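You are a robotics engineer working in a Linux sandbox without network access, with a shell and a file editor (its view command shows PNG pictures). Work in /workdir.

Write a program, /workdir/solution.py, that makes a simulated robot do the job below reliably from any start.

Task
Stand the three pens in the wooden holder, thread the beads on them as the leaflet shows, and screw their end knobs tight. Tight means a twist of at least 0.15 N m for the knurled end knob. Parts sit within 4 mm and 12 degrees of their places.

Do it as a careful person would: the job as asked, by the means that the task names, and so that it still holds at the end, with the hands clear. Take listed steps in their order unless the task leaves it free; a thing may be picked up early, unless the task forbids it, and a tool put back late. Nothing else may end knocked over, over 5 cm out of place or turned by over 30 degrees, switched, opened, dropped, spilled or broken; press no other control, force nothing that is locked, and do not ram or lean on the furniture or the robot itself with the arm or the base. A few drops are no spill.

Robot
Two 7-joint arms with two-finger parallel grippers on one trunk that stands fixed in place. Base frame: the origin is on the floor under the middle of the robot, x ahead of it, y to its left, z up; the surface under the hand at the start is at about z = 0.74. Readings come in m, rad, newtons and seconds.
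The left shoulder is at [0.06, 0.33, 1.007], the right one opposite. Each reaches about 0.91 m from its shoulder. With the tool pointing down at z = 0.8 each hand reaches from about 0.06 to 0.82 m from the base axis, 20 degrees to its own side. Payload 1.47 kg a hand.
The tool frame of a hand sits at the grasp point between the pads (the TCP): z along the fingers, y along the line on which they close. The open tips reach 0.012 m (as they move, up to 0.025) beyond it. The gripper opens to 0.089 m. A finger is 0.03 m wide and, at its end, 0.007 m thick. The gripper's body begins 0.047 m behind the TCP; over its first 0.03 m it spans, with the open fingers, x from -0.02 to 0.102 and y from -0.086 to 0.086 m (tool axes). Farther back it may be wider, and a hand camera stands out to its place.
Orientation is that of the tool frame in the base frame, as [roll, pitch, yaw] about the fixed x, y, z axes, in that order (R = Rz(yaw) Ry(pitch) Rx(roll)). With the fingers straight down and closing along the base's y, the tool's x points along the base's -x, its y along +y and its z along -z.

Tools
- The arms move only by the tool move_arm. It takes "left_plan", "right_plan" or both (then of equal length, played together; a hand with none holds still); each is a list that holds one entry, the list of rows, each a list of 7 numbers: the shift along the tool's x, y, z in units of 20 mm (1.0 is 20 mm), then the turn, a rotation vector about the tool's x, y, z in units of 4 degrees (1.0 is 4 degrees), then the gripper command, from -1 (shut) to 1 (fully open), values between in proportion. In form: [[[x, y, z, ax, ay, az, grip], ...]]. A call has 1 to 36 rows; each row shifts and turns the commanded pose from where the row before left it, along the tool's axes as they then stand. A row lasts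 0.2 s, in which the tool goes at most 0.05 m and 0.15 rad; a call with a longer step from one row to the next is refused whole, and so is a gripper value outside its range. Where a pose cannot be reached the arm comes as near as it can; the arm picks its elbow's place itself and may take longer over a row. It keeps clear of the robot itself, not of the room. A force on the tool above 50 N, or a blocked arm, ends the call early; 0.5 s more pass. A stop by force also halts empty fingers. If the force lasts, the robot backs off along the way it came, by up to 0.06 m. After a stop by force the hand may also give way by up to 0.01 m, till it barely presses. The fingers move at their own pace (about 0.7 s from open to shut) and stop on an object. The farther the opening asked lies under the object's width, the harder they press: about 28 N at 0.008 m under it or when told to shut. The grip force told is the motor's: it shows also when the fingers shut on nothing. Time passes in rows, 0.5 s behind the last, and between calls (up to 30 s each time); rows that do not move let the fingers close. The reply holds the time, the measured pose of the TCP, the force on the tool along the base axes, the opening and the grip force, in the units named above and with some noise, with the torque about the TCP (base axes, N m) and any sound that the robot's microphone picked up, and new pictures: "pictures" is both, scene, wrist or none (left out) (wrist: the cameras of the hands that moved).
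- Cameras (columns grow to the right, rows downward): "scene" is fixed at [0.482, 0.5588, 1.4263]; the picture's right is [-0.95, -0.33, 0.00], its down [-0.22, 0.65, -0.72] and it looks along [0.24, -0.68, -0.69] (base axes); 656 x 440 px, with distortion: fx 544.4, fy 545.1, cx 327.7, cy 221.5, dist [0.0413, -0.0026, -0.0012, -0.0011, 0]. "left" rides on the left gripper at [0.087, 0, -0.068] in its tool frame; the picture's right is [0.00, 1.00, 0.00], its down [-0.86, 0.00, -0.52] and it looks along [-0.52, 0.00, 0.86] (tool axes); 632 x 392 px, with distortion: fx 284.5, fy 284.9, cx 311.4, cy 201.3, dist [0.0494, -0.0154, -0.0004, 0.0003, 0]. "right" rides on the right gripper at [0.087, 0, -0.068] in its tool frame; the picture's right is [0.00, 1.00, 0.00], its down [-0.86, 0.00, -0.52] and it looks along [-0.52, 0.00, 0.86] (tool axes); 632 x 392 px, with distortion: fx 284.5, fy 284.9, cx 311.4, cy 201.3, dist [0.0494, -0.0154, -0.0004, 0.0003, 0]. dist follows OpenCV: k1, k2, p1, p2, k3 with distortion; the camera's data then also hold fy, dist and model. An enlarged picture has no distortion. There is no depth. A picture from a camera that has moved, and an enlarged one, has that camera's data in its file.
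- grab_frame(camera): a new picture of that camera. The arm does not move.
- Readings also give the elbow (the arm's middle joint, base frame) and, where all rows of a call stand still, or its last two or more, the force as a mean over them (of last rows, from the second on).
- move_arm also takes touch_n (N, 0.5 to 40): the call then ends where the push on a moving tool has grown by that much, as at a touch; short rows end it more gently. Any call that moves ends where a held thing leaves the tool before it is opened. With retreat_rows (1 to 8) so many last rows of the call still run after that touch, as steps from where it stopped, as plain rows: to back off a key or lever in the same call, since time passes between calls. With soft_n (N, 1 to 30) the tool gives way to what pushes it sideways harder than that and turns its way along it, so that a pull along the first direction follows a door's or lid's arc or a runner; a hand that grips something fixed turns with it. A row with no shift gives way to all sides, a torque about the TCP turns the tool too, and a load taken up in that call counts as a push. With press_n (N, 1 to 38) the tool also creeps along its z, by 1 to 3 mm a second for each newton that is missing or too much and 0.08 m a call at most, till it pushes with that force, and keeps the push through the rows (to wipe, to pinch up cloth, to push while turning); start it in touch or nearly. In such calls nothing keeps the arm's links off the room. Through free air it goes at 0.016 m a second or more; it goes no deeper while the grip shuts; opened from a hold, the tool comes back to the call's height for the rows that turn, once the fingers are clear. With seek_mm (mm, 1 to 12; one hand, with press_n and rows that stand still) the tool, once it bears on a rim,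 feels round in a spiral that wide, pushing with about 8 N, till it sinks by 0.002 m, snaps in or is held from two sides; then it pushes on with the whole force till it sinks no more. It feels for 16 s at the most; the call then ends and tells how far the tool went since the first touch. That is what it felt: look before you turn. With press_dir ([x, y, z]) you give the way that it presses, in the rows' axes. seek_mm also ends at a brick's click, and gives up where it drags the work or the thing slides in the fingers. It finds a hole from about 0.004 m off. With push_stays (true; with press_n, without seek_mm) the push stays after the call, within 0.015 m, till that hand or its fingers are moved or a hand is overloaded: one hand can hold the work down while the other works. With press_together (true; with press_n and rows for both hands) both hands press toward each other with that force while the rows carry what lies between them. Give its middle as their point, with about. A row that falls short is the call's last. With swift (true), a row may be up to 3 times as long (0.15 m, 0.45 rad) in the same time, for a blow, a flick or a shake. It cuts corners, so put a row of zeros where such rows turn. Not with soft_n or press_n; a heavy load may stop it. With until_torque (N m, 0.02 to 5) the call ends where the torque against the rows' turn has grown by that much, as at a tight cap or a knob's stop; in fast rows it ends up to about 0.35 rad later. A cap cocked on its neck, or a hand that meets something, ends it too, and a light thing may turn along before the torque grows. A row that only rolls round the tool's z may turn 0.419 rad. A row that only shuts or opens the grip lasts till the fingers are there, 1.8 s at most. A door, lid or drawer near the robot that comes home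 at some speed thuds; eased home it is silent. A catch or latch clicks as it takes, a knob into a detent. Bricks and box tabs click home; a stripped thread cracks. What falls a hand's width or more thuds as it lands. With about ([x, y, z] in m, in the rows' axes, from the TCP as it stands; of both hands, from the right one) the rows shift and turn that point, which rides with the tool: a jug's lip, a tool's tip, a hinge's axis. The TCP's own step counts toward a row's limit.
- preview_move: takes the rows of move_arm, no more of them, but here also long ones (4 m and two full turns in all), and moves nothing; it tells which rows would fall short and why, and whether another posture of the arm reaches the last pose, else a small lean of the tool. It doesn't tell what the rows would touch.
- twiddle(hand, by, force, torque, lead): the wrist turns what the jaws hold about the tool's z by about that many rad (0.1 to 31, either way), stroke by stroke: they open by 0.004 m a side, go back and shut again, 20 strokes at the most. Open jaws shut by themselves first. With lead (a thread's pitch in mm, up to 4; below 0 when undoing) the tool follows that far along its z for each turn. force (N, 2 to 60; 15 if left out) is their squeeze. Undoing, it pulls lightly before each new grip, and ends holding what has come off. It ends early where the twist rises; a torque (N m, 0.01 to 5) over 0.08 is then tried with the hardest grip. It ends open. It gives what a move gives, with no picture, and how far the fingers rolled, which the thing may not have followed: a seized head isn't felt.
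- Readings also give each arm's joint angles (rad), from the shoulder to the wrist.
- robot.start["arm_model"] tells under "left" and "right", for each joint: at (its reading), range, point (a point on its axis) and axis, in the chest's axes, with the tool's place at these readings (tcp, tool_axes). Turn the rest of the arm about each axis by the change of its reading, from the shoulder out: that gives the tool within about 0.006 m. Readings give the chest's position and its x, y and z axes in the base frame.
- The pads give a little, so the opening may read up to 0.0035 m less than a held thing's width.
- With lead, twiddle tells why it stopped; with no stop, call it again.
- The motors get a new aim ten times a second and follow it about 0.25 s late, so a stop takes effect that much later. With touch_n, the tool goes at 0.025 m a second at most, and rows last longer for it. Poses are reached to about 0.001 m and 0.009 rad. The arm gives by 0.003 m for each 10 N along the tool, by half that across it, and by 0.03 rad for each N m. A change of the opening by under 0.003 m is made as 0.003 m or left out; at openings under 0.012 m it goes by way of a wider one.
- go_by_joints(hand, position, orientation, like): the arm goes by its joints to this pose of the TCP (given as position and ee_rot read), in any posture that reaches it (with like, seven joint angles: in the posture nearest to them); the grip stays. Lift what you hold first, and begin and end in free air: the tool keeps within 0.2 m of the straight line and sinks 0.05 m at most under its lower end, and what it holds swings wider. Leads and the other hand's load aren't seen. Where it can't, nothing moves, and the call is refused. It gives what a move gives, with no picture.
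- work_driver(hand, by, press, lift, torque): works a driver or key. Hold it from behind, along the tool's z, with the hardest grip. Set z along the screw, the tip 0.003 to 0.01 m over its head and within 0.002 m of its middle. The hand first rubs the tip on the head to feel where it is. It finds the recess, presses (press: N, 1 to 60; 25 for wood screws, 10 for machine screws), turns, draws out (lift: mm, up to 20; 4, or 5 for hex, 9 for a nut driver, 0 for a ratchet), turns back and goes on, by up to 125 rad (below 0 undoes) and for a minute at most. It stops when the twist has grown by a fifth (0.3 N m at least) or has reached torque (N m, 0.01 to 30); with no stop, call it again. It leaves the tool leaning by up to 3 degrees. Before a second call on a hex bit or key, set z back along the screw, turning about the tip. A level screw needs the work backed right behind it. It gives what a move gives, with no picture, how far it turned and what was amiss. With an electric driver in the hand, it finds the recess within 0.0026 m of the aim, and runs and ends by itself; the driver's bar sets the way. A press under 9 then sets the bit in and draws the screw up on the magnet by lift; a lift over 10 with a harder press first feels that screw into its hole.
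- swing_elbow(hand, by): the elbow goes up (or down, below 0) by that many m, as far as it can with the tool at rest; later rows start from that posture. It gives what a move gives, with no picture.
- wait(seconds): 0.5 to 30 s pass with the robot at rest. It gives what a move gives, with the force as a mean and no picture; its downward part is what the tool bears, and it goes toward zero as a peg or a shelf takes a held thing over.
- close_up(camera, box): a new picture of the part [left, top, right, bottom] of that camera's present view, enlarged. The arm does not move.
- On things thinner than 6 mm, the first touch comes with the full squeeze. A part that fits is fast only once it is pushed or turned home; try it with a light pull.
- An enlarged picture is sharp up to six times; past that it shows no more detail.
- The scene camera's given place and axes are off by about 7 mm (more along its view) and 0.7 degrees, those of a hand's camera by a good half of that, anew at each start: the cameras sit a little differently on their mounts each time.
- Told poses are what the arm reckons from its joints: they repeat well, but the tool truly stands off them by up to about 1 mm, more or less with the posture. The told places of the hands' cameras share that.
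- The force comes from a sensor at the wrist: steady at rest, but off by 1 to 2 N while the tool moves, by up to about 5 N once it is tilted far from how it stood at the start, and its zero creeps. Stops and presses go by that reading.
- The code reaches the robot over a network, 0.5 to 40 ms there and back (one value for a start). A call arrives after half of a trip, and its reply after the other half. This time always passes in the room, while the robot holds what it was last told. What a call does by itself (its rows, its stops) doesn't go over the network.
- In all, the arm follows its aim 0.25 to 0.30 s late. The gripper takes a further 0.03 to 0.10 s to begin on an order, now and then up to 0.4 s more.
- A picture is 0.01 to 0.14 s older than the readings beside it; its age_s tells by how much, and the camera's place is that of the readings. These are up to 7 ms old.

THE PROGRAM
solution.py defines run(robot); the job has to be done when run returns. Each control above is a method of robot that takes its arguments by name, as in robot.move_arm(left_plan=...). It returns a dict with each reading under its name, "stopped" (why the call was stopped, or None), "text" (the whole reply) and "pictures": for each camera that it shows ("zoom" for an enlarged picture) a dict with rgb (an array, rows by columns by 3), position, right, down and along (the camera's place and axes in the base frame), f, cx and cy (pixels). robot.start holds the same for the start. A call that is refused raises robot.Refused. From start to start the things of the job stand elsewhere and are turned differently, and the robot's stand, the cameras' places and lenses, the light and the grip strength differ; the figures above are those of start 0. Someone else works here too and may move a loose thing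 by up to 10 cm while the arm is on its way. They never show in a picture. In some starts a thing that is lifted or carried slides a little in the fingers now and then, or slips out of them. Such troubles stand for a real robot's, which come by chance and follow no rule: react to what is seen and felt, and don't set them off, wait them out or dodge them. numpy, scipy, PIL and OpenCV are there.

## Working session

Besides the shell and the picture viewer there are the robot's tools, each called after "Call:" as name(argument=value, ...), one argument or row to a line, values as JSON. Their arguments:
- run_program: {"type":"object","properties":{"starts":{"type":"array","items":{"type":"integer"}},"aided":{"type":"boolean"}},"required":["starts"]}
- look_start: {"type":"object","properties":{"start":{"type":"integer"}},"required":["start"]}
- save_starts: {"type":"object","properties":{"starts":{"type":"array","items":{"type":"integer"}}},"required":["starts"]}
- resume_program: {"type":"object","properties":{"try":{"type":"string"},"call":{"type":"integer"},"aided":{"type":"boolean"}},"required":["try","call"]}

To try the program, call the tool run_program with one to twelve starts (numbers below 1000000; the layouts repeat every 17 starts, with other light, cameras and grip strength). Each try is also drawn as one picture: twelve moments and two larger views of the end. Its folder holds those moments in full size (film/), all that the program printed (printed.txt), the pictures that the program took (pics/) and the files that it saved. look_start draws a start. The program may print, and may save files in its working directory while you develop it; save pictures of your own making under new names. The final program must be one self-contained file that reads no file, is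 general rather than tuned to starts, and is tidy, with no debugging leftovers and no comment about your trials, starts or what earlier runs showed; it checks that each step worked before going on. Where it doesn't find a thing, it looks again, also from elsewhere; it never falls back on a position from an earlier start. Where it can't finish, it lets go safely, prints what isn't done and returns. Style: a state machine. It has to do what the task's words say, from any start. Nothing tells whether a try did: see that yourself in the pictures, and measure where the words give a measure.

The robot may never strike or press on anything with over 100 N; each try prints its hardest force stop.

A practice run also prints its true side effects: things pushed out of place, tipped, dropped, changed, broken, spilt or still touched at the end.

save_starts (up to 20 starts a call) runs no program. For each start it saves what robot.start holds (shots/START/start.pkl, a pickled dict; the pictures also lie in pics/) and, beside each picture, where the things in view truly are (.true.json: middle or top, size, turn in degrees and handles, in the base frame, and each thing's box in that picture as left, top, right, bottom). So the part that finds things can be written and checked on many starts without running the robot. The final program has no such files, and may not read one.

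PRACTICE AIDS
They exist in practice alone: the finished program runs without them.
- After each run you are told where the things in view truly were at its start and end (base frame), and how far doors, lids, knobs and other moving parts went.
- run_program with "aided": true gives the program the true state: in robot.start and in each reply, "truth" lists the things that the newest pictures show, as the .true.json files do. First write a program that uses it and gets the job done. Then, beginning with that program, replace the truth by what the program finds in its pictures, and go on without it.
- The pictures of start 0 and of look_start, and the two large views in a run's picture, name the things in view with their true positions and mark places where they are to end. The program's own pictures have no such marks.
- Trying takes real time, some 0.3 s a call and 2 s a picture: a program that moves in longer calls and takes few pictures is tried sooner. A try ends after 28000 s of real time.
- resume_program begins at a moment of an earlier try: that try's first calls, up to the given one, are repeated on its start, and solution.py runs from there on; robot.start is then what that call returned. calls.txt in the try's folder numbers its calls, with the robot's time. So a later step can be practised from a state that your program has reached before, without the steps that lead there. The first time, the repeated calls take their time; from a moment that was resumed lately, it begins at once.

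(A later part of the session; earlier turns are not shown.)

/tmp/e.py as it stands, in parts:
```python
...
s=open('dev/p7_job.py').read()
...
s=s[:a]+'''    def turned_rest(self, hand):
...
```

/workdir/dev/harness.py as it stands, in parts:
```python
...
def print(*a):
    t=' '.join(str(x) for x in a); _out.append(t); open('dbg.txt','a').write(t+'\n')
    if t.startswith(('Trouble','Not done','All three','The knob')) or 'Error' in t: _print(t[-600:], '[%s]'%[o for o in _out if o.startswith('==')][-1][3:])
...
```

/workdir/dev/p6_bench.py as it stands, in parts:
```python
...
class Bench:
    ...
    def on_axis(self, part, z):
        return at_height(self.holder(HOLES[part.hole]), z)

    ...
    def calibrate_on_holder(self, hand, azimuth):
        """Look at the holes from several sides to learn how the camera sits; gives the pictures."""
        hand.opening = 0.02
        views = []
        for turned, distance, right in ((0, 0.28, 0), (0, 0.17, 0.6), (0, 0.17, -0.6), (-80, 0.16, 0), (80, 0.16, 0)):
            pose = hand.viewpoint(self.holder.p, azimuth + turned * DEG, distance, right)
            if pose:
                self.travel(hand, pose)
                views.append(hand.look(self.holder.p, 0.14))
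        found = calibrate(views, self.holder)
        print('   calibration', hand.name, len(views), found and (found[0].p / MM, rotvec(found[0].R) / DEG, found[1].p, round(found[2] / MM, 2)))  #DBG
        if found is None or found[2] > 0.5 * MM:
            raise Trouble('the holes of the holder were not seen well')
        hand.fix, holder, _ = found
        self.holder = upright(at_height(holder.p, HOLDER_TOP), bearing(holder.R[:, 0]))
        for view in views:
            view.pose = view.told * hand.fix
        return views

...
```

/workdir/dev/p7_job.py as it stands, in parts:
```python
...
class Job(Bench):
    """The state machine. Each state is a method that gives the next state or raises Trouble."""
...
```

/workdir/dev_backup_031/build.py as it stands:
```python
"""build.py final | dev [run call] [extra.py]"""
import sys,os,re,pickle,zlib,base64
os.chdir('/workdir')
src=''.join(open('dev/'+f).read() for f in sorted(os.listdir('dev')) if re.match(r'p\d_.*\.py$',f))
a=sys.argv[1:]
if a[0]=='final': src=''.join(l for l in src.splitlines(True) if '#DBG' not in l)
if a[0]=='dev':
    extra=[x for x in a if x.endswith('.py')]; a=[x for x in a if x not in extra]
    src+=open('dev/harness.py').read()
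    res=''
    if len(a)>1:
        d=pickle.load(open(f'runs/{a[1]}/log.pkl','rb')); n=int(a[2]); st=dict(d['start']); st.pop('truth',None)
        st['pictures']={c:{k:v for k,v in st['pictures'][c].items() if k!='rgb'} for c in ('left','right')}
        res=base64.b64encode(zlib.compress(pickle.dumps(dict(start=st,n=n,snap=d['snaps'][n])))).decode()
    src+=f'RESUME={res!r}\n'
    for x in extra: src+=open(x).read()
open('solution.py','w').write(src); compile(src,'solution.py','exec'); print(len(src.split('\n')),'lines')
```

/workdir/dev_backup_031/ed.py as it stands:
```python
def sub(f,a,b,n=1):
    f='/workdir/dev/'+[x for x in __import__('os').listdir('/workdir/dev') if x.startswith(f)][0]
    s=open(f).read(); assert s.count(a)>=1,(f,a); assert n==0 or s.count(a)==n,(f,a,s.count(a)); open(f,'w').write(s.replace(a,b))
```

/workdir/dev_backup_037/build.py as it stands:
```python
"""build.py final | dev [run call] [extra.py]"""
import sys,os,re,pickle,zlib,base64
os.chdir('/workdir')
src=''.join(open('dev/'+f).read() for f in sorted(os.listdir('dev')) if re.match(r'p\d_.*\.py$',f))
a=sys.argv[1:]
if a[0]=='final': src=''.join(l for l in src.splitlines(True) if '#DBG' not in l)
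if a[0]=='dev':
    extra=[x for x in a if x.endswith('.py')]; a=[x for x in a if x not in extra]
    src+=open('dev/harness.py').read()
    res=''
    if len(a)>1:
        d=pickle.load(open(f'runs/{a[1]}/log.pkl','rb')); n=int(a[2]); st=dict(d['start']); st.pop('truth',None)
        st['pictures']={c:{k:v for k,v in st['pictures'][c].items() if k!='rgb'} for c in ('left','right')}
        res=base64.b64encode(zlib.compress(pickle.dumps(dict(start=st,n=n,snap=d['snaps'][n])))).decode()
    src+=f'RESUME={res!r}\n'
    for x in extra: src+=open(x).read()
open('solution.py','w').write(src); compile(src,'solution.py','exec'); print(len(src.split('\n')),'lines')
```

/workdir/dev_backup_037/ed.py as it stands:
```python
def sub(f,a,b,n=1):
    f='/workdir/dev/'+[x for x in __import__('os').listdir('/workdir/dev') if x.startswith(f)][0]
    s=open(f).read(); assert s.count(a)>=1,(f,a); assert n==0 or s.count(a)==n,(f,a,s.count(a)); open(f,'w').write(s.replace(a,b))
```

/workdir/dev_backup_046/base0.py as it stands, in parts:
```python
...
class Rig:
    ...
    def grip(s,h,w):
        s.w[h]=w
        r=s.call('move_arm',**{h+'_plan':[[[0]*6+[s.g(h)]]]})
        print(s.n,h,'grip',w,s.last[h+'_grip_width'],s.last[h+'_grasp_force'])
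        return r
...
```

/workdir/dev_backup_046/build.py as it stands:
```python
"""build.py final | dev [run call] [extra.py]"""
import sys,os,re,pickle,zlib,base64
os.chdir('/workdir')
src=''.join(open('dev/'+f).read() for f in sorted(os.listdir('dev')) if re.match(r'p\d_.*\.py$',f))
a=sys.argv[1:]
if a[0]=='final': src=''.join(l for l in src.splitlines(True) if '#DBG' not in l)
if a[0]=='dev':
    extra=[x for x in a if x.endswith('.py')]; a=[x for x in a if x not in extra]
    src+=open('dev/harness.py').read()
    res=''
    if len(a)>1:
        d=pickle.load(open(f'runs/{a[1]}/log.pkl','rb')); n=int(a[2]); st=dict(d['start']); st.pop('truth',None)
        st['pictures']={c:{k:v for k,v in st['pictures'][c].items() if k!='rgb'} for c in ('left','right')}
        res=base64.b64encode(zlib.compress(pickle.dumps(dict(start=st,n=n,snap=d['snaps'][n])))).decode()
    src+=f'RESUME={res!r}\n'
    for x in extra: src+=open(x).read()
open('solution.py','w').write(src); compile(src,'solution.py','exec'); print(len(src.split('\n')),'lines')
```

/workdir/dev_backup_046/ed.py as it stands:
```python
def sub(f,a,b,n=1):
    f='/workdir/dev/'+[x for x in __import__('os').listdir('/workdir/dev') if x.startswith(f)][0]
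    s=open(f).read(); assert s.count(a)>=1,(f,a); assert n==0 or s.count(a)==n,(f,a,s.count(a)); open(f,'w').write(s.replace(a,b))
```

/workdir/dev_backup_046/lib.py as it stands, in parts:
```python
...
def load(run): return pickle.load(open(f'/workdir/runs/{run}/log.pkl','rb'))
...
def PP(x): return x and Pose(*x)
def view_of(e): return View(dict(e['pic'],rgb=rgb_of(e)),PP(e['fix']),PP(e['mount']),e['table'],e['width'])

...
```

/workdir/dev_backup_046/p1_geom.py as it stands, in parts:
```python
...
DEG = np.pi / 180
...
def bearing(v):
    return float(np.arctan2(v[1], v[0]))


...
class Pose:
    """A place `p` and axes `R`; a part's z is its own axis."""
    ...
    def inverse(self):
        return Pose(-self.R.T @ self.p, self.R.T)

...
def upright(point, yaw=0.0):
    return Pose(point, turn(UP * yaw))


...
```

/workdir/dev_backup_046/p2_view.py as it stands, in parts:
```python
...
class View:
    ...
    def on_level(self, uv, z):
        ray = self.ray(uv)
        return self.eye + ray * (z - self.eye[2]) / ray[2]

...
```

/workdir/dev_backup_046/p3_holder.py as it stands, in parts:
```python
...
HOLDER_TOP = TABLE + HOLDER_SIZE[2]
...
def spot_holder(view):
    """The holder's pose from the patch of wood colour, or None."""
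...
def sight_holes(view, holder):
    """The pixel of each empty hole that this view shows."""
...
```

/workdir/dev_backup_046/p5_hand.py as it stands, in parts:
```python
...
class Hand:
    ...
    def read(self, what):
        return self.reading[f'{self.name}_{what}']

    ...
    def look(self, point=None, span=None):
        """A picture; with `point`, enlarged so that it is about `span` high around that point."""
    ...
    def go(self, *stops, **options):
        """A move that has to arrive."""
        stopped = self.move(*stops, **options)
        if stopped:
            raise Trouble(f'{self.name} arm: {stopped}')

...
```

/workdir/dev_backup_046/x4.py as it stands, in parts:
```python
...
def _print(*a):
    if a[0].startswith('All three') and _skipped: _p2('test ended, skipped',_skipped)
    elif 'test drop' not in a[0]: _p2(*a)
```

View /workdir/v/a.png

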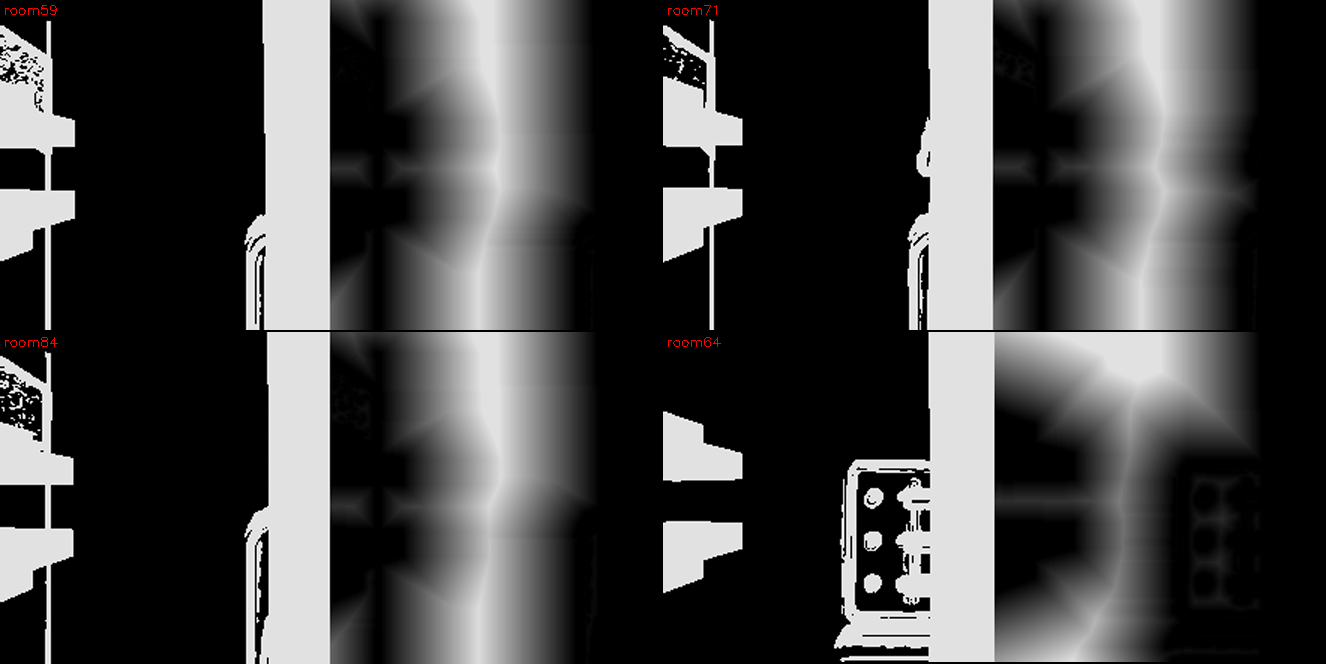

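```bash
cd /workdir && cat runs/046_start2018/printed.txt; head -20 runs/047_start2018/dbg.txt | cut -c1-200; head -20 runs/048_start2018/dbg.txt | cut -c1-200; cat dev/show.py dev/lib.py
```

```text
Trouble: the pink pen does not go into its hole.
Trouble: the pink pen does not go into its hole.
Trouble: the pink pen is not in its place.
Trouble: the pink pen is nowhere in sight and in reach.
Trouble: the pink pen is nowhere in sight and in reach.
Trouble: the pink pen is nowhere in sight and in reach.
Not done: pink pen; white round bead; orange round bead; green round bead; red flower bead; white flower bead; yellow flower bead; yellow round bead; blue round bead; pink round bead; knob of the pink pen; knob of the teal pen; knob of the purple pen.
== 0 survey  t=0
   swing left [-0.6 -0.3 -0.   2.1 -0.   1.4  2.5] [-0.  -0.1  0.1  2.1  0.1  1.  -0.4] [0.0952, 0.3271, 1.3032] [ 0.2 -0.3 -0.1]
   swing right [-1.1 -0.7  0.9  2.2  0.5  1.4  2.7] [-0.4 -0.4  0.4  2.2  0.1  1.3  3.1] [0.008, -0.2881, 1.2969] [ 0.   0.  -0.2]
   swing right [-0.4 -0.4  0.4  2.2  0.1  1.3  3.1] [-0.  -0.1  0.1  2.1  0.1  1.  -0.4] [0.0948, -0.3279, 1.303] [-0.2 -0.1  0. ]
== 9 find_holder  t=17
   swing left [ 0.1 -0.2  0.2  2.3 -0.1  0.6  0.4] [ 0.  -0.1  0.   2.1  0.1  1.  -0.4] [0.095, 0.329, 1.303] [-0.2  0.2  0. ]
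   swing right [ 0.1  0.1  0.4  2.1 -0.5  0.6  0.9] [-0.1 -0.1  0.1  2.1  0.1  1.  -0.4] [0.0951, -0.3259, 1.3029] [0.1 0.3 0.1]
== 17 fetch_holder  t=28
   spot [0. 0. 0.] 0.0 0.022860313
   swing left [ 0.4 -0.2  0.4  2.1 -0.1  1.   0.8] [ 0.1 -0.1 -0.1  2.1  0.1  1.  -0.4] [0.0949, 0.33, 1.303] [ 0.1  0.2 -0.2]
   calibration right 3 (array([-0.156, -1.182,  2.803]), array([-0.327, -0.244, -0.044]), array([ 0.779, -0.08 ,  0.782]), 0.05)
   holder moved 1.7
== 38 calibrate  t=63
   calibration right 5 (array([ 1.372, -1.151,  2.868]), array([-0.297, -0.221,  0.011]), array([0.416, 0.02 , 0.782]), 0.09)
   swing right [ 0.3 -0.   0.4  2.   0.   1.2 -1. ] [-0.  -0.1  0.   2.1  0.1  1.  -0.4] [0.095, -0.3279, 1.3031] [ 0.3 -1.1 -0.7]
   calibration left 4 (array([ 4.744, -0.574, -1.175]), array([ 0.456, -0.574, -0.112]), array([0.415, 0.02 , 0.782]), 0.09)
   ink {1: 0.16598796844482422, -1: 0.040369343012571335}
== 58 find_part purple pen t=97
   candidate [0.734 0.192 0.758] [0.687 0.194 0.756] [ 0.999 -0.052  0.013] {'barrel': 0.98, 'cone': 0.55, 'end': 0.99, 'rod': 0.74} 0.3
== 61 pick_pen purple pen t=100
== 0 survey  t=0
   swing left [-0.6 -0.3 -0.   2.1 -0.   1.4  2.5] [-0.  -0.1  0.1  2.1  0.1  1.  -0.4] [0.0942, 0.3271, 1.3032] [-0.3 -0.3 -0.6]
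   swing right [-1.1 -0.7  0.9  2.2  0.5  1.4  2.7] [-0.4 -0.4  0.4  2.2  0.1  1.3  3.1] [0.008, -0.2881, 1.2969] [ 0.1 -0.1 -0.3]
   swing right [-0.4 -0.4  0.4  2.2  0.1  1.3  3.1] [-0.  -0.1  0.1  2.1  0.1  1.  -0.4] [0.0948, -0.3279, 1.303] [ 0.3 -0.3 -0.2]
== 9 find_holder  t=17
   swing left [ 0.1 -0.2  0.2  2.3 -0.1  0.6  0.4] [ 0.  -0.1  0.   2.1  0.1  1.  -0.4] [0.095, 0.329, 1.303] [0.  0.6 0.6]
== 13 fetch_holder  t=22
   spot [0. 0. 0.] 0.0 0.017699976
   calibration right 3 (array([  -0.346, -371.373, -145.903]), array([-0.088,  0.299, -0.184]), array([1.189, 0.101, 0.796]), 0.65)
Trouble: the holes of the holder were not seen well.
== 21 recover  t=34
== 23 find_holder  t=36
   swing right [ 0.2  0.1  0.3  2.1 -0.5  0.6  0.9] [-0.1 -0.1  0.1  2.1  0.1  1.  -0.4] [0.095, -0.3272, 1.303] [ 0.2 -0.2 -0.3]
== 29 fetch_holder  t=46
   spot [0. 0. 0.] 0.0 0.022860313
   swing left [ 0.4 -0.2  0.4  2.2 -0.1  1.   0.8] [ 0.1 -0.1 -0.   2.1  0.1  1.  -0.4] [0.0949, 0.3299, 1.303] [ 0.   0.  -0.3]
   calibration right 3 None
Trouble: the holes of the holder were not seen well.
== 39 recover  t=60
== 41 find_holder  t=62
exec(open('/workdir/dev/lib.py').read())
d=load(sys.argv[1]); cols=int(sys.argv[2]); sc=float(sys.argv[3])
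if len(sys.argv)==4:
    for i,e in enumerate(d['log']): print(i,e['tag'],e['n'],e['cam'],rgb_of(e).shape,round(e['pic']['f']))
    sys.exit()
ims=[]
for a in sys.argv[4:]:
    for i in (range(int(a.split('-')[0]),int(a.split('-')[1])+1) if '-' in a else [int(a)]):
        e=d['log'][i]; im=bright(rgb_of(e)).copy(); cv2.putText(im,f"{i} #{e['n']} {e['tag'].split('/')[-1]} {e.get('part')}",(3,18),0,0.6,(255,0,0),2); ims.append(im)
tile(ims,cols,sc=sc)
import os,re
_parts=[f for f in sorted(os.listdir('/workdir/dev')) if re.match(r'p\d_.*\.py$',f)]
for _f in _parts: exec(compile(open('/workdir/dev/'+_f).read(),_f,'exec'))
exec(open('/workdir/dev/tools.py').read())
def load(run): return pickle.load(open(f'/workdir/runs/{run}/log.pkl','rb'))
def table_of(d,cam):
    e=[e for e in d['log'] if e['tag']=='survey' and e['cam']==cam][0]
    return np.median(View(e['pic']).colours(np.array([[x,y,0.74] for x in np.arange(0.40,0.5,0.01) for y in np.arange(-0.45,0.35,0.01)])),0)
def tpose(t): return upright(t['centre'],t['yaw']*DEG)
def rgb_of(e):
    r=e['pic']['rgb']; return r if r.ndim==3 else cv2.imdecode(r,1)
def PP(x): return x and Pose(*x)
def view_of(e): return View(dict(e['pic'],rgb=rgb_of(e)),PP(e['fix']),PP(e['mount']),e['table'],e['width'])

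def rounded(d): return {str(k):round(v,2) for k,v in sorted(d.items())}
```

```bash
cd /workdir && python dev/show.py 048_start2018 3 0.8 | head -22; cat > dev/t35.py <<'E'
exec(open('dev/lib.py').read())
d=load('048_start2018')
for i,e in enumerate(d['log'][:22]):
    if 'calibrate_on' in e['tag'] or 'find_holder' in e['tag']:
        h=PP(e['holder']); v=view_of(e)
        print(i,e['tag'],h and (h.p.round(3),round(bearing(h.R[:,0])/DEG)), {k:np.round(v.on_level(uv,HOLDER_TOP),3)[:2].tolist() for k,uv in sight_holes(v,h).items()} if 'calib' in e['tag'] else (lambda s: s and (s.p.round(3),round(bearing(s.R[:,0])/DEG)))(spot_holder(v)))
E
python dev/t35.py; python dev/show.py 048_start2018 3 0.8 2-10
```

```text
0 survey 4 left (392, 632, 3) 284
1 survey 9 right (392, 632, 3) 284
2 find_holder 13 right (392, 632, 3) 284
3 fetch_holder/clear_spot/room_around 15 right (392, 632, 3) 284
4 fetch_holder/calibrate_on_holder 17 right (389, 632, 3) 788
5 fetch_holder/calibrate_on_holder 19 right (389, 632, 3) 483
6 fetch_holder/calibrate_on_holder 21 right (389, 632, 3) 484
7 find_holder 25 right (392, 632, 3) 284
8 find_holder 29 left (392, 632, 3) 284
9 fetch_holder/clear_spot/room_around 31 left (392, 632, 3) 284
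10 fetch_holder/calibrate_on_holder 35 right (389, 632, 3) 792
11 fetch_holder/calibrate_on_holder 37 right (389, 632, 3) 483
12 fetch_holder/calibrate_on_holder 39 right (389, 632, 3) 484
13 find_holder 43 right (392, 632, 3) 284
14 fetch_holder/clear_spot/room_around 45 right (392, 632, 3) 284
15 fetch_holder/calibrate_on_holder 47 right (389, 632, 3) 788
16 fetch_holder/calibrate_on_holder 49 right (389, 632, 3) 479
17 fetch_holder/calibrate_on_holder 51 right (389, 632, 3) 480
18 fetch_holder/track_holder 53 right (392, 632, 3) 284
19 fetch_holder/track_holder 62 right (392, 632, 3) 284
20 calibrate/calibrate_on_holder 64 right (389, 632, 3) 781
21 calibrate/calibrate_on_holder 66 right (389, 632, 3) 471
2 find_holder None (array([ 0.781, -0.081,  0.782]), 51)
4 fetch_holder/calibrate_on_holder (array([ 0.803, -0.053,  0.782]), 53) {-1: [0.78, -0.081], 0: [0.817, -0.038]}
5 fetch_holder/calibrate_on_holder (array([ 0.803, -0.053,  0.782]), 53) {-1: [0.78, -0.082], 0: [0.817, -0.039], 1: [0.832, -0.021]}
6 fetch_holder/calibrate_on_holder (array([ 0.803, -0.053,  0.782]), 53) {-1: [0.779, -0.08], 0: [0.815, -0.037]}
7 find_holder (array([ 0.803, -0.053,  0.782]), 53) (array([ 0.781, -0.082,  0.782]), 51)
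8 find_holder (array([ 0.803, -0.053,  0.782]), 53) (array([ 0.775, -0.078,  0.782]), 50)
10 fetch_holder/calibrate_on_holder (array([ 0.775, -0.078,  0.782]), 50) {-1: [0.744, -0.124], 0: [0.781, -0.081]}
11 fetch_holder/calibrate_on_holder (array([ 0.775, -0.078,  0.782]), 50) {-1: [0.744, -0.125], 0: [0.781, -0.082]}
12 fetch_holder/calibrate_on_holder (array([ 0.775, -0.078,  0.782]), 50) {-1: [0.743, -0.123], 0: [0.779, -0.08]}
13 find_holder (array([ 0.775, -0.078,  0.782]), 50) (array([ 0.803, -0.054,  0.782]), 52)
15 fetch_holder/calibrate_on_holder (array([ 0.782, -0.082,  0.782]), 50) {-1: [0.744, -0.124], 0: [0.78, -0.081], 1: [0.817, -0.038]}
16 fetch_holder/calibrate_on_holder (array([ 0.782, -0.082,  0.782]), 50) {-1: [0.744, -0.125], 0: [0.78, -0.082]}
17 fetch_holder/calibrate_on_holder (array([ 0.782, -0.082,  0.782]), 50) {-1: [0.743, -0.123], 0: [0.78, -0.08]}
20 calibrate/calibrate_on_holder (array([0.416, 0.021, 0.782]), 16) {-1: [0.364, 0.006], 0: [0.417, 0.021]}
21 calibrate/calibrate_on_holder (array([0.416, 0.021, 0.782]), 16) {-1: [0.363, 0.007], 0: [0.417, 0.022]}
```

View /workdir/v/a.png

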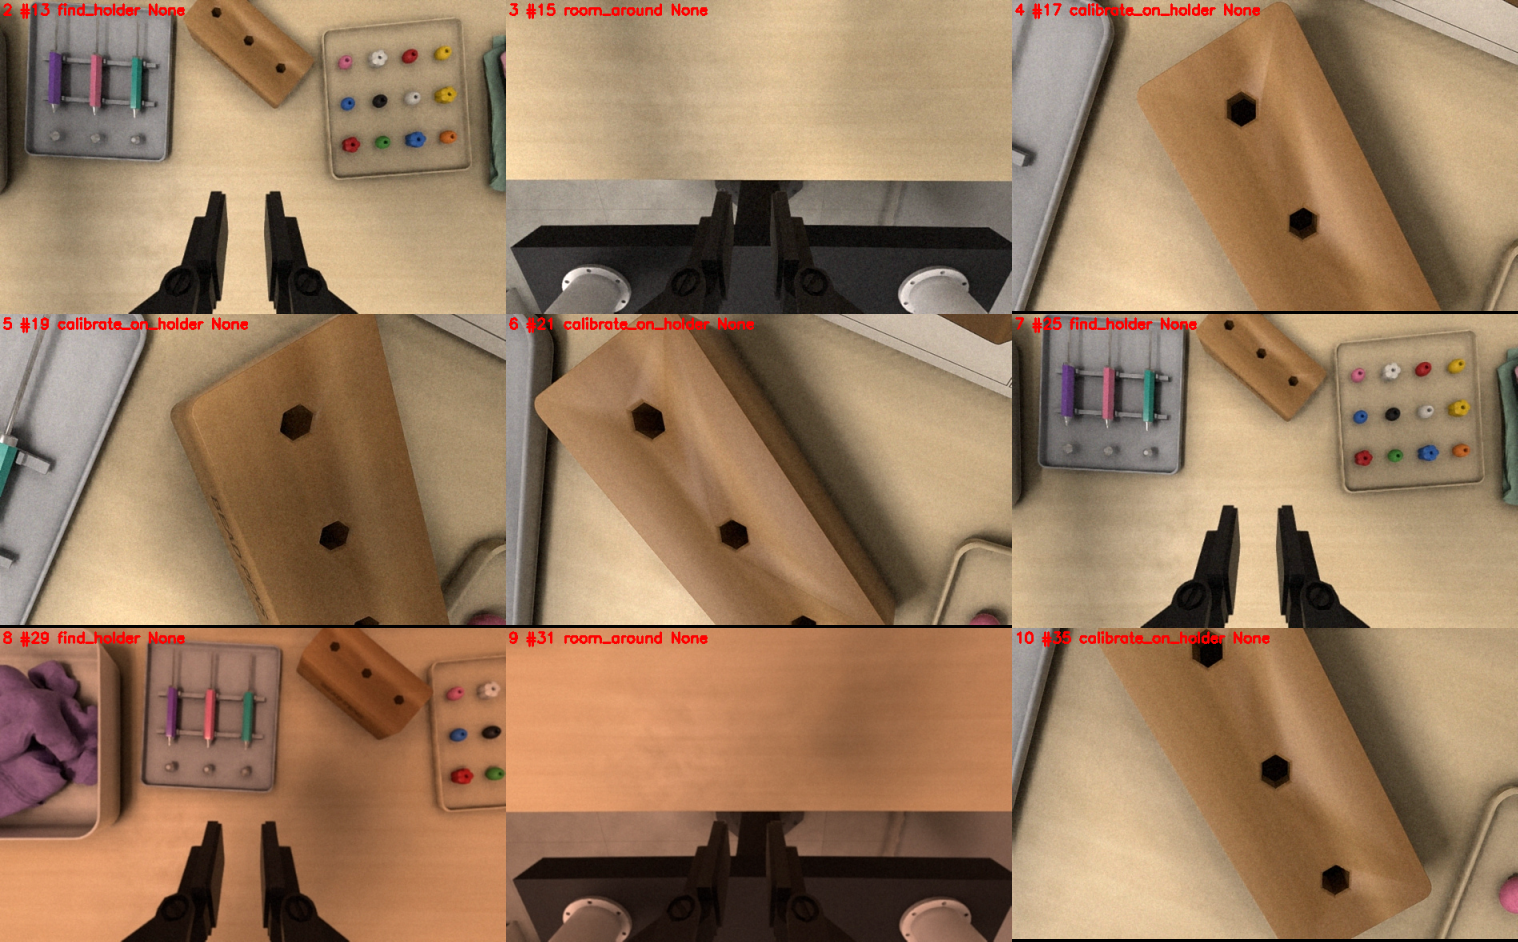

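```bash
cd /workdir && python - <<'E'
exec(open('dev/ed.py').read())
sub('p6','views.append(hand.look(self.holder.p, 0.14))','views.append(hand.look(self.holder.p, 0.16))')
E
cat > dev/x8.py <<'E'

DEV_TROUBLES=14; DEV_CLOCK=6000
_np=Job.next_part
def _next(self):
    if all(p.done for p in self.parts[:3]): _print('pens done'); return None
    return _np(self)
Job.next_part=_next
_tipped=set(); _sp=Job.seated_pen_pose; _rp=Job.rock_pen
def _seated(self,hand):
    pose=_sp(self,hand)
    if self.part.name in _tipped: return pose
    ax=upright(self.on_axis(self.part,0)); want=bearing(pose.axis)
    return ax*upright([0,0,0],-76*DEG-want)*ax.inverse()*pose
def _rock(self,hand,part):
    if part.name in _tipped: return _rp(self,hand,part)
    k=len(_tipped); _tipped.add(part.name)
    hand.grip(0.017); m=hand.aim
    if k==0: hand.go(m*Pose([0,0.012,0]),step=0.003)
    elif k==1: hand.go(m*Pose([0,-0.012,0]),step=0.003)
    else:
        hand.grip(0.03); hand.go(m*Pose([0,0,-0.03]),m*Pose([0,0.019,-0.03]),m*Pose([0,0.019,-0.002]),step=0.004); hand.go(m*Pose([0,0.019,-0.03]))
    return True
Job.seated_pen_pose=_seated; Job.rock_pen=_rock
E
python dev/build.py dev dev/x8.py
```

```text
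2228 lines
```

Call:
run_program(
  starts=[29,22],
  aided=true,
)

```text
start 29: the program ran to its end; ended at 423 s after 272 calls; force stops 0; side effects: none; picture: runs/049_start29/film.png
truly, at the start (base frame, m): wooden pen holder middle [0.779, -0.082, 0.761], turned -130.0 degrees; pink bead pen middle [0.754, 0.134, 0.758], turned -3.0 degrees; white round bead middle [0.709, -0.318, 0.752], turned -86.0 degrees; red flower bead middle [0.642, -0.231, 0.752], turned -86.0 degrees; yellow round bead middle [0.772, -0.359, 0.752], turned -86.0 degrees; teal bead pen middle [0.751, 0.078, 0.758], turned -3.0 degrees; orange round bead middle [0.653, -0.368, 0.752], turned -86.0 degrees; white flower bead middle [0.765, -0.268, 0.752], turned -86.0 degrees; blue round bead middle [0.702, -0.226, 0.752], turned -86.0 degrees; purple bead pen middle [0.757, 0.19, 0.758], turned -3.0 degrees; green round bead middle [0.646, -0.277, 0.752], turned -86.0 degrees; yellow flower bead middle [0.713, -0.364, 0.752], turned -86.0 degrees; pink round bead middle [0.762, -0.221, 0.752], turned -86.0 degrees; knurled end knob middle [0.655, 0.195, 0.752], turned 87.0 degrees; knurled end knob middle [0.652, 0.14, 0.752], turned 87.0 degrees; knurled end knob middle [0.649, 0.084, 0.752], turned 87.0 degrees
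truly, at the end (base frame, m): wooden pen holder middle [0.416, 0.023, 0.761], turned -164.0 degrees; pink bead pen middle [0.47, 0.039, 0.816], turned -164.0 degrees; white round bead middle [0.709, -0.318, 0.752], turned -86.0 degrees; red flower bead middle [0.642, -0.231, 0.752], turned -86.0 degrees; teal bead pen middle [0.416, 0.023, 0.816], turned -44.0 degrees; orange round bead middle [0.653, -0.368, 0.752], turned -86.0 degrees; white flower bead middle [0.765, -0.268, 0.752], turned -86.0 degrees; blue round bead middle [0.702, -0.226, 0.752], turned -86.0 degrees; purple bead pen middle [0.363, 0.007, 0.816], turned 16.0 degrees; green round bead middle [0.646, -0.277, 0.752], turned -86.0 degrees; yellow flower bead middle [0.713, -0.364, 0.752], turned -86.0 degrees; pink round bead middle [0.762, -0.221, 0.752], turned -86.0 degrees; knurled end knob middle [0.652, 0.14, 0.752], turned 87.0 degrees; knurled end knob middle [0.649, 0.084, 0.752], turned 87.0 degrees; grey pen tray middle [0.732, 0.135, 0.748], turned -93.0 degrees; blue flower bead middle [0.649, -0.323, 0.752], turned -86.0 degrees
Trouble: right arm: stopped in row 6 (right hand): the held thing left the tool; the commanded pose is now the measured one. [13 fetch_holder  t=21]
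Trouble: the holder was moved. [88 stand_pen purple pen t=143]
Trouble: the purple pen is not in its place. [113 feel_for_pen purple pen t=177]
Trouble: the holder was moved. [167 stand_pen teal pen t=265]
Trouble: the pink pen is not in its place. [224 feel_for_pen pink pen t=344]
pens done

start 22: the program ran to its end; ended at 424 s after 278 calls; force stops 0; side effects: none; picture: runs/049_start22/film.png
truly, at the start (base frame, m): wooden pen holder middle [0.643, -0.013, 0.761], turned 80.0 degrees; pink bead pen middle [0.64, 0.197, 0.758], turned 0.0 degrees; white round bead middle [0.602, -0.255, 0.752], turned -93.0 degrees; red flower bead middle [0.547, -0.16, 0.752], turned -93.0 degrees; yellow round bead middle [0.659, -0.304, 0.752], turned -93.0 degrees; teal bead pen middle [0.64, 0.141, 0.758], turned 0.0 degrees; orange round bead middle [0.539, -0.297, 0.752], turned -93.0 degrees; white flower bead middle [0.664, -0.213, 0.752], turned -93.0 degrees; blue round bead middle [0.607, -0.163, 0.752], turned -93.0 degrees; purple bead pen middle [0.64, 0.253, 0.758], turned 0.0 degrees; green round bead middle [0.544, -0.205, 0.752], turned -93.0 degrees; yellow flower bead middle [0.599, -0.301, 0.752], turned -93.0 degrees; pink round bead middle [0.667, -0.166, 0.752], turned -93.0 degrees; knurled end knob middle [0.538, 0.253, 0.752], turned 90.0 degrees; knurled end knob middle [0.538, 0.197, 0.752], turned 90.0 degrees; knurled end knob middle [0.538, 0.141, 0.752], turned 90.0 degrees
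truly, at the end (base frame, m): wooden pen holder middle [0.418, 0.023, 0.761], turned 15.0 degrees; pink bead pen middle [0.365, 0.009, 0.816], turned -105.0 degrees; white round bead middle [0.602, -0.255, 0.752], turned -93.0 degrees; red flower bead middle [0.547, -0.16, 0.752], turned -93.0 degrees; yellow round bead middle [0.659, -0.304, 0.752], turned -93.0 degrees; teal bead pen middle [0.419, 0.022, 0.816], turned -45.0 degrees; orange round bead middle [0.539, -0.297, 0.752], turned -93.0 degrees; white flower bead middle [0.664, -0.213, 0.752], turned -93.0 degrees; blue round bead middle [0.607, -0.163, 0.752], turned -93.0 degrees; purple bead pen middle [0.472, 0.037, 0.816], turned -165.0 degrees; green round bead middle [0.544, -0.205, 0.752], turned -93.0 degrees; yellow flower bead middle [0.599, -0.301, 0.752], turned -93.0 degrees; pink round bead middle [0.667, -0.166, 0.752], turned -93.0 degrees; knurled end knob middle [0.539, 0.253, 0.752], turned 90.0 degrees; knurled end knob middle [0.539, 0.197, 0.752], turned 90.0 degrees; knurled end knob middle [0.539, 0.141, 0.752], turned 90.0 degrees
Trouble: the fingers met something beside the pink pen. [62 pick_pen pink pen t=103]
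Trouble: the fingers met something beside the pink pen. [71 pick_pen pink pen t=115]
Trouble: the holder was moved. [87 stand_pen pink pen t=134]
Trouble: the holder was moved. [128 stand_pen teal pen t=193]
Trouble: the teal pen is not in its place. [153 feel_for_pen teal pen t=226]
Trouble: the purple pen is not in its place. [229 feel_for_pen purple pen t=344]
pens done
```

```bash
cd /workdir; for r in runs/049_*; do echo $r; grep -vE "swing|candidate|calibration|   room|elbow |   pen " $r/dbg.txt | cut -c1-190; done
```

```text
runs/049_start22
== 0 survey  t=0
   [call 6 ['right hand out of reach, approached as far as the arm can: row 1']]
== 10 find_holder  t=17
== 14 fetch_holder  t=22
   spot [0. 0. 0.] 0.0 0.024369372
== 37 calibrate  t=62
   ink {1: 0.024355627596378326, -1: 0.16956256330013275}
== 59 find_part pink pen t=100
== 62 pick_pen pink pen t=103
Trouble: the fingers met something beside the pink pen.
== 66 recover pink pen t=110
== 68 find_part pink pen t=113
== 71 pick_pen pink pen t=115
Trouble: the fingers met something beside the pink pen.
== 75 recover pink pen t=121
== 77 find_part pink pen t=124
== 80 pick_pen pink pen t=126
== 87 stand_pen pink pen t=134
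   held pen [ 1.067 -0.543  1.04 ] [-0.036  0.274 -0.149] {'barrel': 0.93, 'collar': 0.95, 'cone': 0.71, 'end': 0.87, 'rod': 0.85} 0.0136
   held pen [-0.527  0.005  0.216] [-0.009  0.481 -0.13 ] {'barrel': 0.96, 'collar': 0.96, 'cone': 0.63, 'end': 0.72, 'rod': 0.93} 0.0136
   hole [-0.125  0.817  0.002] 0.88 24 [-0.175, 0.138, 0.56, 2.77, 2.135, 1.169, -2.964]
   seated stopped 0 -76 [-0.401  0.104 23.733] [-0.1, -0.2, -0.5]
   holder moved 10.0
Trouble: the holder was moved.
== 103 recover pink pen t=157
   standing [ 0.387 -0.732  0.316] {'barrel': 0.97, 'collar': 0.95, 'end': 0.61, 'rod': 0.95} [-0.379 -0.053 22.596] {'barrel': 0.71, 'collar': 0.21, 'end': 0.25, 'rod': 0.5}
== 118 find_part teal pen t=180
== 121 pick_pen teal pen t=184
== 128 stand_pen teal pen t=193
   holder moved 2.1
   [call 133 ['left hand out of reach, approached as far as the arm can: row 1']]
   held pen [ 1.211 -0.665 -0.919] [-0.032 -1.275  0.042] {'barrel': 0.91, 'collar': 0.83, 'cone': 0.83, 'end': 0.52, 'rod': 0.83} 0.0136
   held pen [-0.988  0.113  0.55 ] [ 0.013  1.059 -0.089] {'barrel': 0.98, 'collar': 0.87, 'cone': 0.5, 'end': 0.68, 'rod': 0.82} 0.0136
   hole [-0.178 -0.202  0.007] 0.84 24 [-0.346, 0.251, 0.62, 2.646, 1.991, 1.126, -2.941]
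   seated stopped 0 -76 [ 0.437 -0.068 23.031] [-0.4, 0.4, 0.0]
   holder moved 11.4
Trouble: the holder was moved.
== 145 recover teal pen t=217
   standing [-0.547 -0.183  1.412] {'barrel': 0.56, 'collar': 0.33, 'end': 0.71, 'rod': 0.33} [-1.96   0.79  18.105] {'barrel': 0.93, 'collar': 0.3, 'end': 0.11, 'rod': 0.26}
== 153 feel_for_pen teal pen t=226
Trouble: the teal pen is not in its place.
== 156 recover teal pen t=232
== 161 lay_down teal pen t=242
   spot [0. 0. 0.] 0.0 0.047363345
== 168 find_part teal pen t=257
== 171 pick_pen teal pen t=261
== 178 stand_pen teal pen t=271
   held pen [ 0.544 -0.632 -0.017] [-0.061 -0.314  0.09 ] {'barrel': 0.87, 'collar': 0.92, 'cone': 0.7, 'end': 0.68, 'rod': 0.84} 0.0136
   held pen [-0.618  0.037  0.21 ] [-0.012  0.574 -0.167] {'barrel': 0.98, 'collar': 0.92, 'cone': 0.59, 'end': 0.7, 'rod': 0.95} 0.0136
   hole [-0.511  0.193  0.004] 0.94 17 [-2.391, -0.499, 2.517, 2.459, 1.838, 1.752, -2.819]
   seated stopped 14 -89 [ 0.769  0.086 23.699] [0.1, 0.0, 0.0]
   standing [-1.156 -1.017 -0.901] {'barrel': 0.98, 'collar': 0.87, 'end': 0.55, 'rod': 0.96} [-0.517  0.786 18.499] {'barrel': 0.38, 'collar': 0.19, 'end': 0.43, 'rod': 0.39}
   standing [-0.125 -0.666 -1.218] {'barrel': 0.84, 'collar': 0.74, 'end': 0.47, 'rod': 0.83} [ 0.319 -0.518 23.464] {'barrel': 0.44, 'collar': 0.2, 'end': 0.38, 'rod': 0.34}
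== 199 find_part purple pen t=300
== 203 pick_pen purple pen t=308
== 210 stand_pen purple pen t=316
   held pen [ 1.186 -0.44  -0.426] [ 0.049 -0.693  0.077] {'barrel': 0.96, 'collar': 0.92, 'cone': 0.77, 'end': 0.54, 'rod': 0.96} 0.0136
   held pen [-0.277 -0.166 -0.014] [-0.077  0.148  0.068] {'barrel': 0.95, 'collar': 0.86, 'cone': 0.67, 'end': 0.67, 'rod': 0.78} 0.0136
   hole [-0.006  0.789  0.006] 0.9 24 [0.061, 0.314, 0.138, 2.461, 1.895, 1.189, -2.801]
   seated stopped 1 -76 [ 0.266  0.112 23.403] [-0.1, 0.2, -0.4]
   standing [ 0.877 -1.01   1.254] {'barrel': 0.3, 'collar': 0.38, 'end': 0.37, 'rod': 0.15} [ 1.513 -0.732 21.527] {'barrel': 0.38, 'collar': 0.08, 'end': 0.35, 'rod': 0.03}
== 229 feel_for_pen purple pen t=344
Trouble: the purple pen is not in its place.
== 232 recover purple pen t=350
== 237 lay_down purple pen t=359
   spot [0. 0. 0.] 0.0 0.048084427
== 244 find_part purple pen t=376
== 247 pick_pen purple pen t=380
== 254 stand_pen purple pen t=390
   [call 259 ['left hand out of reach, approached as far as the arm can: row 1']]
   held pen [ 0.3   -0.62   0.244] [-0.069  0.057  0.028] {'barrel': 0.99, 'collar': 0.91, 'cone': 0.71, 'end': 0.61, 'rod': 0.95} 0.0136
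   held pen [0.893 0.139 0.161] [ 0.071 -0.499 -0.031] {'barrel': 0.99, 'collar': 0.91, 'cone': 0.66, 'end': 0.54, 'rod': 0.86} 0.0136
   hole [-0.104 -0.077  0.001] 0.67 22 [0.017, 0.398, 0.117, 2.47, 1.922, 1.391, -2.899]
   seated stopped 14 -75 [-0.305  0.264 24.412] [0.4, -0.1, -0.1]
   standing [-0.899 -1.09  -1.113] {'barrel': 0.74, 'collar': 0.32, 'end': 0.32, 'rod': 0.67} [-0.479 -1.534 22.026] {'barrel': 0.83, 'collar': 0.86, 'end': 0.63, 'rod': 0.72}
   standing [ 0.167  0.693 -0.17 ] {'barrel': 0.99, 'collar': 0.89, 'end': 0.7, 'rod': 0.82} [-0.077  0.702 22.16 ] {'barrel': 0.76, 'collar': 0.42, 'end': 0.31, 'rod': 0.71}
   standing [ 0.198 -0.831 -1.204] {'barrel': 0.89, 'collar': 0.78, 'end': 0.56, 'rod': 0.88} [ 0.222 -0.53  21.091] {'barrel': 0.68, 'collar': 0.26, 'end': 0.24, 'rod': 0.99}
margins {'left elbow': (0.531, 258, 'stand_pen'), 'left': (-0.01, 'q7', 100, 'stand_pen'), 'right elbow': (0.519, 1, 'survey/park'), 'right': (0.1, 'q7', 7, 'survey/park')} t 423.7
runs/049_start29
== 0 survey  t=0
== 9 find_holder  t=16
== 13 fetch_holder  t=21
   spot [0.005 0.    0.   ] 0.005 0.018085314
   holder moved 2.6
   [call 28 move_arm stopped: stopped in row 6 (right hand): the held thing left the tool; the commanded pose is now the measured one]
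Trouble: right arm: stopped in row 6 (right hand): the held thing left the tool; the commanded pose is now the measured one.
== 28 recover  t=45
== 31 find_holder  t=48
== 33 fetch_holder  t=51
   spot [0. 0. 0.] 0.0 0.015220313
== 56 calibrate  t=93
   ink {1: 0.14555346965789795, -1: 0.04788843169808388}
== 78 find_part purple pen t=130
== 81 pick_pen purple pen t=133
== 88 stand_pen purple pen t=143
   held pen [ 0.117  0.01  -1.2  ] [-0.013 -0.915 -0.047] {'barrel': 0.96, 'collar': 0.77, 'cone': 0.47, 'end': 0.78, 'rod': 0.97} 0.0137
   held pen [-1.315 -0.088 -0.688] [-0.02   0.262  0.033] {'barrel': 0.8, 'collar': 0.7, 'cone': 0.44, 'end': 0.69, 'rod': 0.91} 0.0137
   hole [-0.401  0.413  0.009] 0.94 24 [0.091, 0.262, 0.216, 2.758, 2.103, 1.398, -3.06]
   seated stopped 14 -76 [ 0.422  0.006 19.964] [-0.3, -1.2, 2.1]
   holder moved 8.4
Trouble: the holder was moved.
== 104 recover purple pen t=166
   standing [ 0.328 -0.636  2.245] {'barrel': 0.35, 'collar': 0.22, 'end': 0.2, 'rod': 0.32} [ 0.815 -1.514 26.076] {'barrel': 0.28, 'collar': 0.35, 'end': 0.38, 'rod': 0.05}
== 113 feel_for_pen purple pen t=177
Trouble: the purple pen is not in its place.
== 116 recover purple pen t=184
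== 121 lay_down purple pen t=193
   spot [0. 0. 0.] 0.0 0.025188126
== 128 find_part purple pen t=210
== 131 pick_pen purple pen t=213
== 138 stand_pen purple pen t=223
   held pen [-0.349  0.126  0.142] [ 0.044 -0.105 -0.105] {'barrel': 0.88, 'collar': 0.94, 'cone': 0.54, 'end': 0.8, 'rod': 0.86} 0.0137
   held pen [-0.156 -0.006 -0.817] [-0.074 -0.563 -0.004] {'barrel': 0.65, 'collar': 0.91, 'cone': 0.54, 'end': 0.88, 'rod': 0.77} 0.0137
   hole [-0.36   0.49   0.009] 0.89 24 [-0.056, 0.428, 0.253, 2.433, 1.471, 1.454, -2.84]
   seated None 14 -104 [ 0.121 -0.061 14.054] [-0.5, -1.6, 1.8]
   standing [ 0.05  -0.276  0.166] {'barrel': 0.97, 'collar': 0.92, 'end': 0.42, 'rod': 0.8} [-0.142 -0.449 23.679] {'barrel': 0.69, 'collar': 0.28, 'end': 0.3, 'rod': 0.95}
== 157 find_part teal pen t=251
== 160 pick_pen teal pen t=255
== 167 stand_pen teal pen t=265
   held pen [-0.864  0.266 -1.693] [ 0.113 -0.699  0.052] {'barrel': 0.73, 'collar': 0.77, 'cone': 0.58, 'end': 0.74, 'rod': 0.9} 0.0137
   held pen [ 0.143 -0.169 -0.854] [-0.074 -0.648  0.005] {'barrel': 0.66, 'collar': 0.72, 'cone': 0.65, 'end': 0.79, 'rod': 0.91} 0.0137
   hole [ 0.001  0.6   -0.   ] 0.99 14 [0.08, 0.417, 0.115, 2.613, 1.995, 1.517, -3.061]
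   seated stopped 14 -76 [ 0.624 -0.526 19.719] [-0.6, -0.8, 2.4]
   holder moved 10.9
Trouble: the holder was moved.
== 183 recover teal pen t=288
   standing [ 0.53  -0.065 -0.174] {'barrel': 0.96, 'collar': 0.91, 'end': 0.36, 'rod': 0.92} [ 0.106  0.041 21.188] {'barrel': 0.7, 'collar': 0.19, 'end': 0.38, 'rod': 0.56}
== 194 find_part pink pen t=301
== 198 pick_pen pink pen t=307
== 205 stand_pen pink pen t=316
   held pen [-1.047 -0.175 -2.678] [-0.108 -1.247 -0.075] {'barrel': 0.68, 'collar': 0.8, 'cone': 0.79, 'end': 0.7, 'rod': 0.88} 0.0137
   held pen [-0.079 -0.027 -0.086] [-0.029 -0.002 -0.04 ] {'barrel': 0.65, 'collar': 0.77, 'cone': 0.39, 'end': 0.82, 'rod': 0.92} 0.0137
   hole [-0.142  0.617  0.01 ] 0.93 24 [-0.358, 0.508, 0.478, 2.436, 1.829, 1.271, -2.967]
   seated stopped 14 -76 [ 0.737 -0.629 19.802] [-0.3, -1.0, 2.8]
   standing [ 0.166  0.983 -4.268] {'barrel': 0.23, 'collar': 0.39, 'end': 0.45, 'rod': 0.07} [ 2.472 -1.43  21.283] {'barrel': 0.22, 'collar': 0.26, 'end': 0.28, 'rod': 0.03}
== 224 feel_for_pen pink pen t=344
Trouble: the pink pen is not in its place.
== 227 recover pink pen t=351
== 232 lay_down pink pen t=360
   spot [0. 0. 0.] 0.0 0.025188126
== 239 find_part pink pen t=377
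== 242 pick_pen pink pen t=380
== 249 stand_pen pink pen t=390
   [call 252 ['left hand out of reach, approached as far as the arm can: row 1']]
   holder moved 1.6
   [call 255 ['left hand out of reach, approached as far as the arm can: row 1']]
   held pen [-0.664 -0.111  0.13 ] [-0.069  0.401  0.205] {'barrel': 0.67, 'collar': 0.91, 'cone': 0.47, 'end': 0.7, 'rod': 0.95} 0.0137
   held pen [ 0.722  0.245 -0.079] [ 0.116 -0.55   0.026] {'barrel': 0.59, 'collar': 0.91, 'cone': 0.72, 'end': 0.74, 'rod': 0.92} 0.0137
   hole [0.113 0.586 0.01 ] 0.93 24 [-0.293, 0.579, 0.38, 2.194, 1.419, 1.367, -2.719]
   seated stopped 14 -95 [ 0.532  0.615 21.09 ] [-0.8, -0.6, 2.5]
   standing [ 0.102 -0.266  0.083] {'barrel': 0.99, 'collar': 0.86, 'end': 0.79, 'rod': 0.91} [ 0.103 -0.213 19.037] {'barrel': 0.75, 'collar': 0.29, 'end': 0.13, 'rod': 0.59}
   standing [-0.123  0.336  0.192] {'barrel': 0.98, 'collar': 0.9, 'end': 0.46, 'rod': 0.92} [-0.004  0.522 21.965] {'barrel': 0.68, 'collar': 0.14, 'end': 0.38, 'rod': 0.98}
margins {'left elbow': (0.473, 254, 'stand_pen'), 'left': (-0.01, 'q7', 94, 'stand_pen'), 'right elbow': (0.328, 7, 'survey/park'), 'right': (-0.01, 'q7', 6, 'survey/park')} t 422.6
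```

```bash
cd /workdir && grep -nE "^ *(6[2-9]|7[0-9]|8[0-7])\b" runs/049_start22/calls.txt | cut -c1-260; sed -n '/== 59/,/== 87/p' runs/049_start22/dbg.txt | cut -c1-200; python dev/show.py 049_start22 3 0.8 | grep -E "pick_pen|check_pen|lay_down" | head -30
```

```text
62:62 103.8 s close_up
63:63 106.5 s move_arm
64:64 106.5 s close_up
65:65 107.6 s move_arm
66:66 109.9 s move_arm
67:67 111.2 s move_arm
68:68 113.0 s move_arm
69:69 115.3 s move_arm
70:70 115.4 s grab_frame
71:71 115.9 s close_up
72:72 118.3 s move_arm
73:73 118.3 s close_up
74:74 119.3 s move_arm
75:75 121.2 s move_arm
76:76 122.6 s move_arm
77:77 123.6 s move_arm
78:78 125.7 s move_arm
79:79 125.7 s grab_frame
80:80 126.2 s close_up
81:81 128.7 s move_arm
82:82 128.7 s close_up
83:83 129.8 s move_arm
84:84 131.6 s move_arm
85:85 131.6 s close_up
86:86 132.6 s move_arm
87:87 134.1 s move_arm
== 59 find_part pink pen t=100
   candidate [0.644 0.198 0.758] [0.591 0.197 0.76 ] [1. 0. 0.] {'barrel': 0.77, 'collar': 0.32, 'end': 0.32, 'rod': 0.59} 0.08
== 62 pick_pen pink pen t=103
   pen 0.73 [ 1.    -0.001 -0.025] [-10.768   0.229   3.577] {'barrel': 0.86, 'collar': 0.51, 'cone': 0.4, 'end': 0.68, 'rod': 0.79}
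Trouble: the fingers met something beside the pink pen.
== 66 recover pink pen t=110
== 68 find_part pink pen t=113
   candidate [0.618 0.196 0.758] [0.571 0.197 0.758] [ 1.    -0.001 -0.   ] {'barrel': 0.99, 'collar': 0.65, 'cone': 0.49, 'end': 0.99, 'rod': 0.95} 0.43
== 71 pick_pen pink pen t=115
   pen 0.82 [ 1.    -0.    -0.003] [0.613 0.264 0.591] {'barrel': 0.98, 'collar': 0.55, 'cone': 0.48, 'end': 0.77, 'rod': 0.92}
Trouble: the fingers met something beside the pink pen.
== 75 recover pink pen t=121
== 77 find_part pink pen t=124
   candidate [0.618 0.196 0.758] [0.571 0.197 0.758] [ 1.    -0.001  0.002] {'barrel': 0.99, 'cone': 0.56, 'end': 0.99, 'rod': 0.91} 0.37
== 80 pick_pen pink pen t=126
   pen 0.79 [ 1.    -0.001 -0.005] [0.835 0.662 0.652] {'barrel': 0.97, 'collar': 0.55, 'cone': 0.49, 'end': 0.69, 'rod': 0.81}
   pen 0.81 [ 1.     0.001 -0.02 ] [-1.992 -0.195 -0.155] {'barrel': 0.9, 'collar': 0.82, 'cone': 0.5, 'end': 0.7, 'rod': 0.93}
== 87 stand_pen pink pen t=134
23 pick_pen/refit_pen 64 left (389, 632, 3) 319
26 pick_pen/refit_pen 73 left (389, 632, 3) 343
29 pick_pen/refit_pen 82 left (389, 632, 3) 319
30 pick_pen/refit_pen 85 left (389, 632, 3) 302
35 check_pen/track_holder 103 left (392, 632, 3) 284
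36 check_pen/track_holder 113 left (392, 632, 3) 284
37 check_pen/see_standing 114 left (389, 632, 3) 506
40 pick_pen/refit_pen 123 left (389, 632, 3) 319
41 pick_pen/refit_pen 126 left (389, 632, 3) 302
46 check_pen/track_holder 145 left (392, 632, 3) 284
47 check_pen/track_holder 152 left (392, 632, 3) 284
48 check_pen/see_standing 153 left (389, 632, 3) 506
49 lay_down/pen_rest/clear_spot/room_around 163 left (392, 632, 3) 284
52 pick_pen/refit_pen 173 left (389, 632, 3) 345
53 pick_pen/refit_pen 176 left (389, 632, 3) 302
59 check_pen/track_holder 195 left (392, 632, 3) 284
60 check_pen/see_standing 196 left (389, 632, 3) 506
63 pick_pen/refit_pen 205 left (389, 632, 3) 319
64 pick_pen/refit_pen 208 left (389, 632, 3) 302
69 check_pen/track_holder 228 left (392, 632, 3) 284
70 check_pen/see_standing 229 left (389, 632, 3) 510
71 lay_down/pen_rest/clear_spot/room_around 239 left (392, 632, 3) 284
74 pick_pen/refit_pen 249 left (389, 632, 3) 343
75 pick_pen/refit_pen 252 left (389, 632, 3) 302
82 check_pen/track_holder 274 left (392, 632, 3) 284
83 check_pen/see_standing 275 left (389, 632, 3) 506
```

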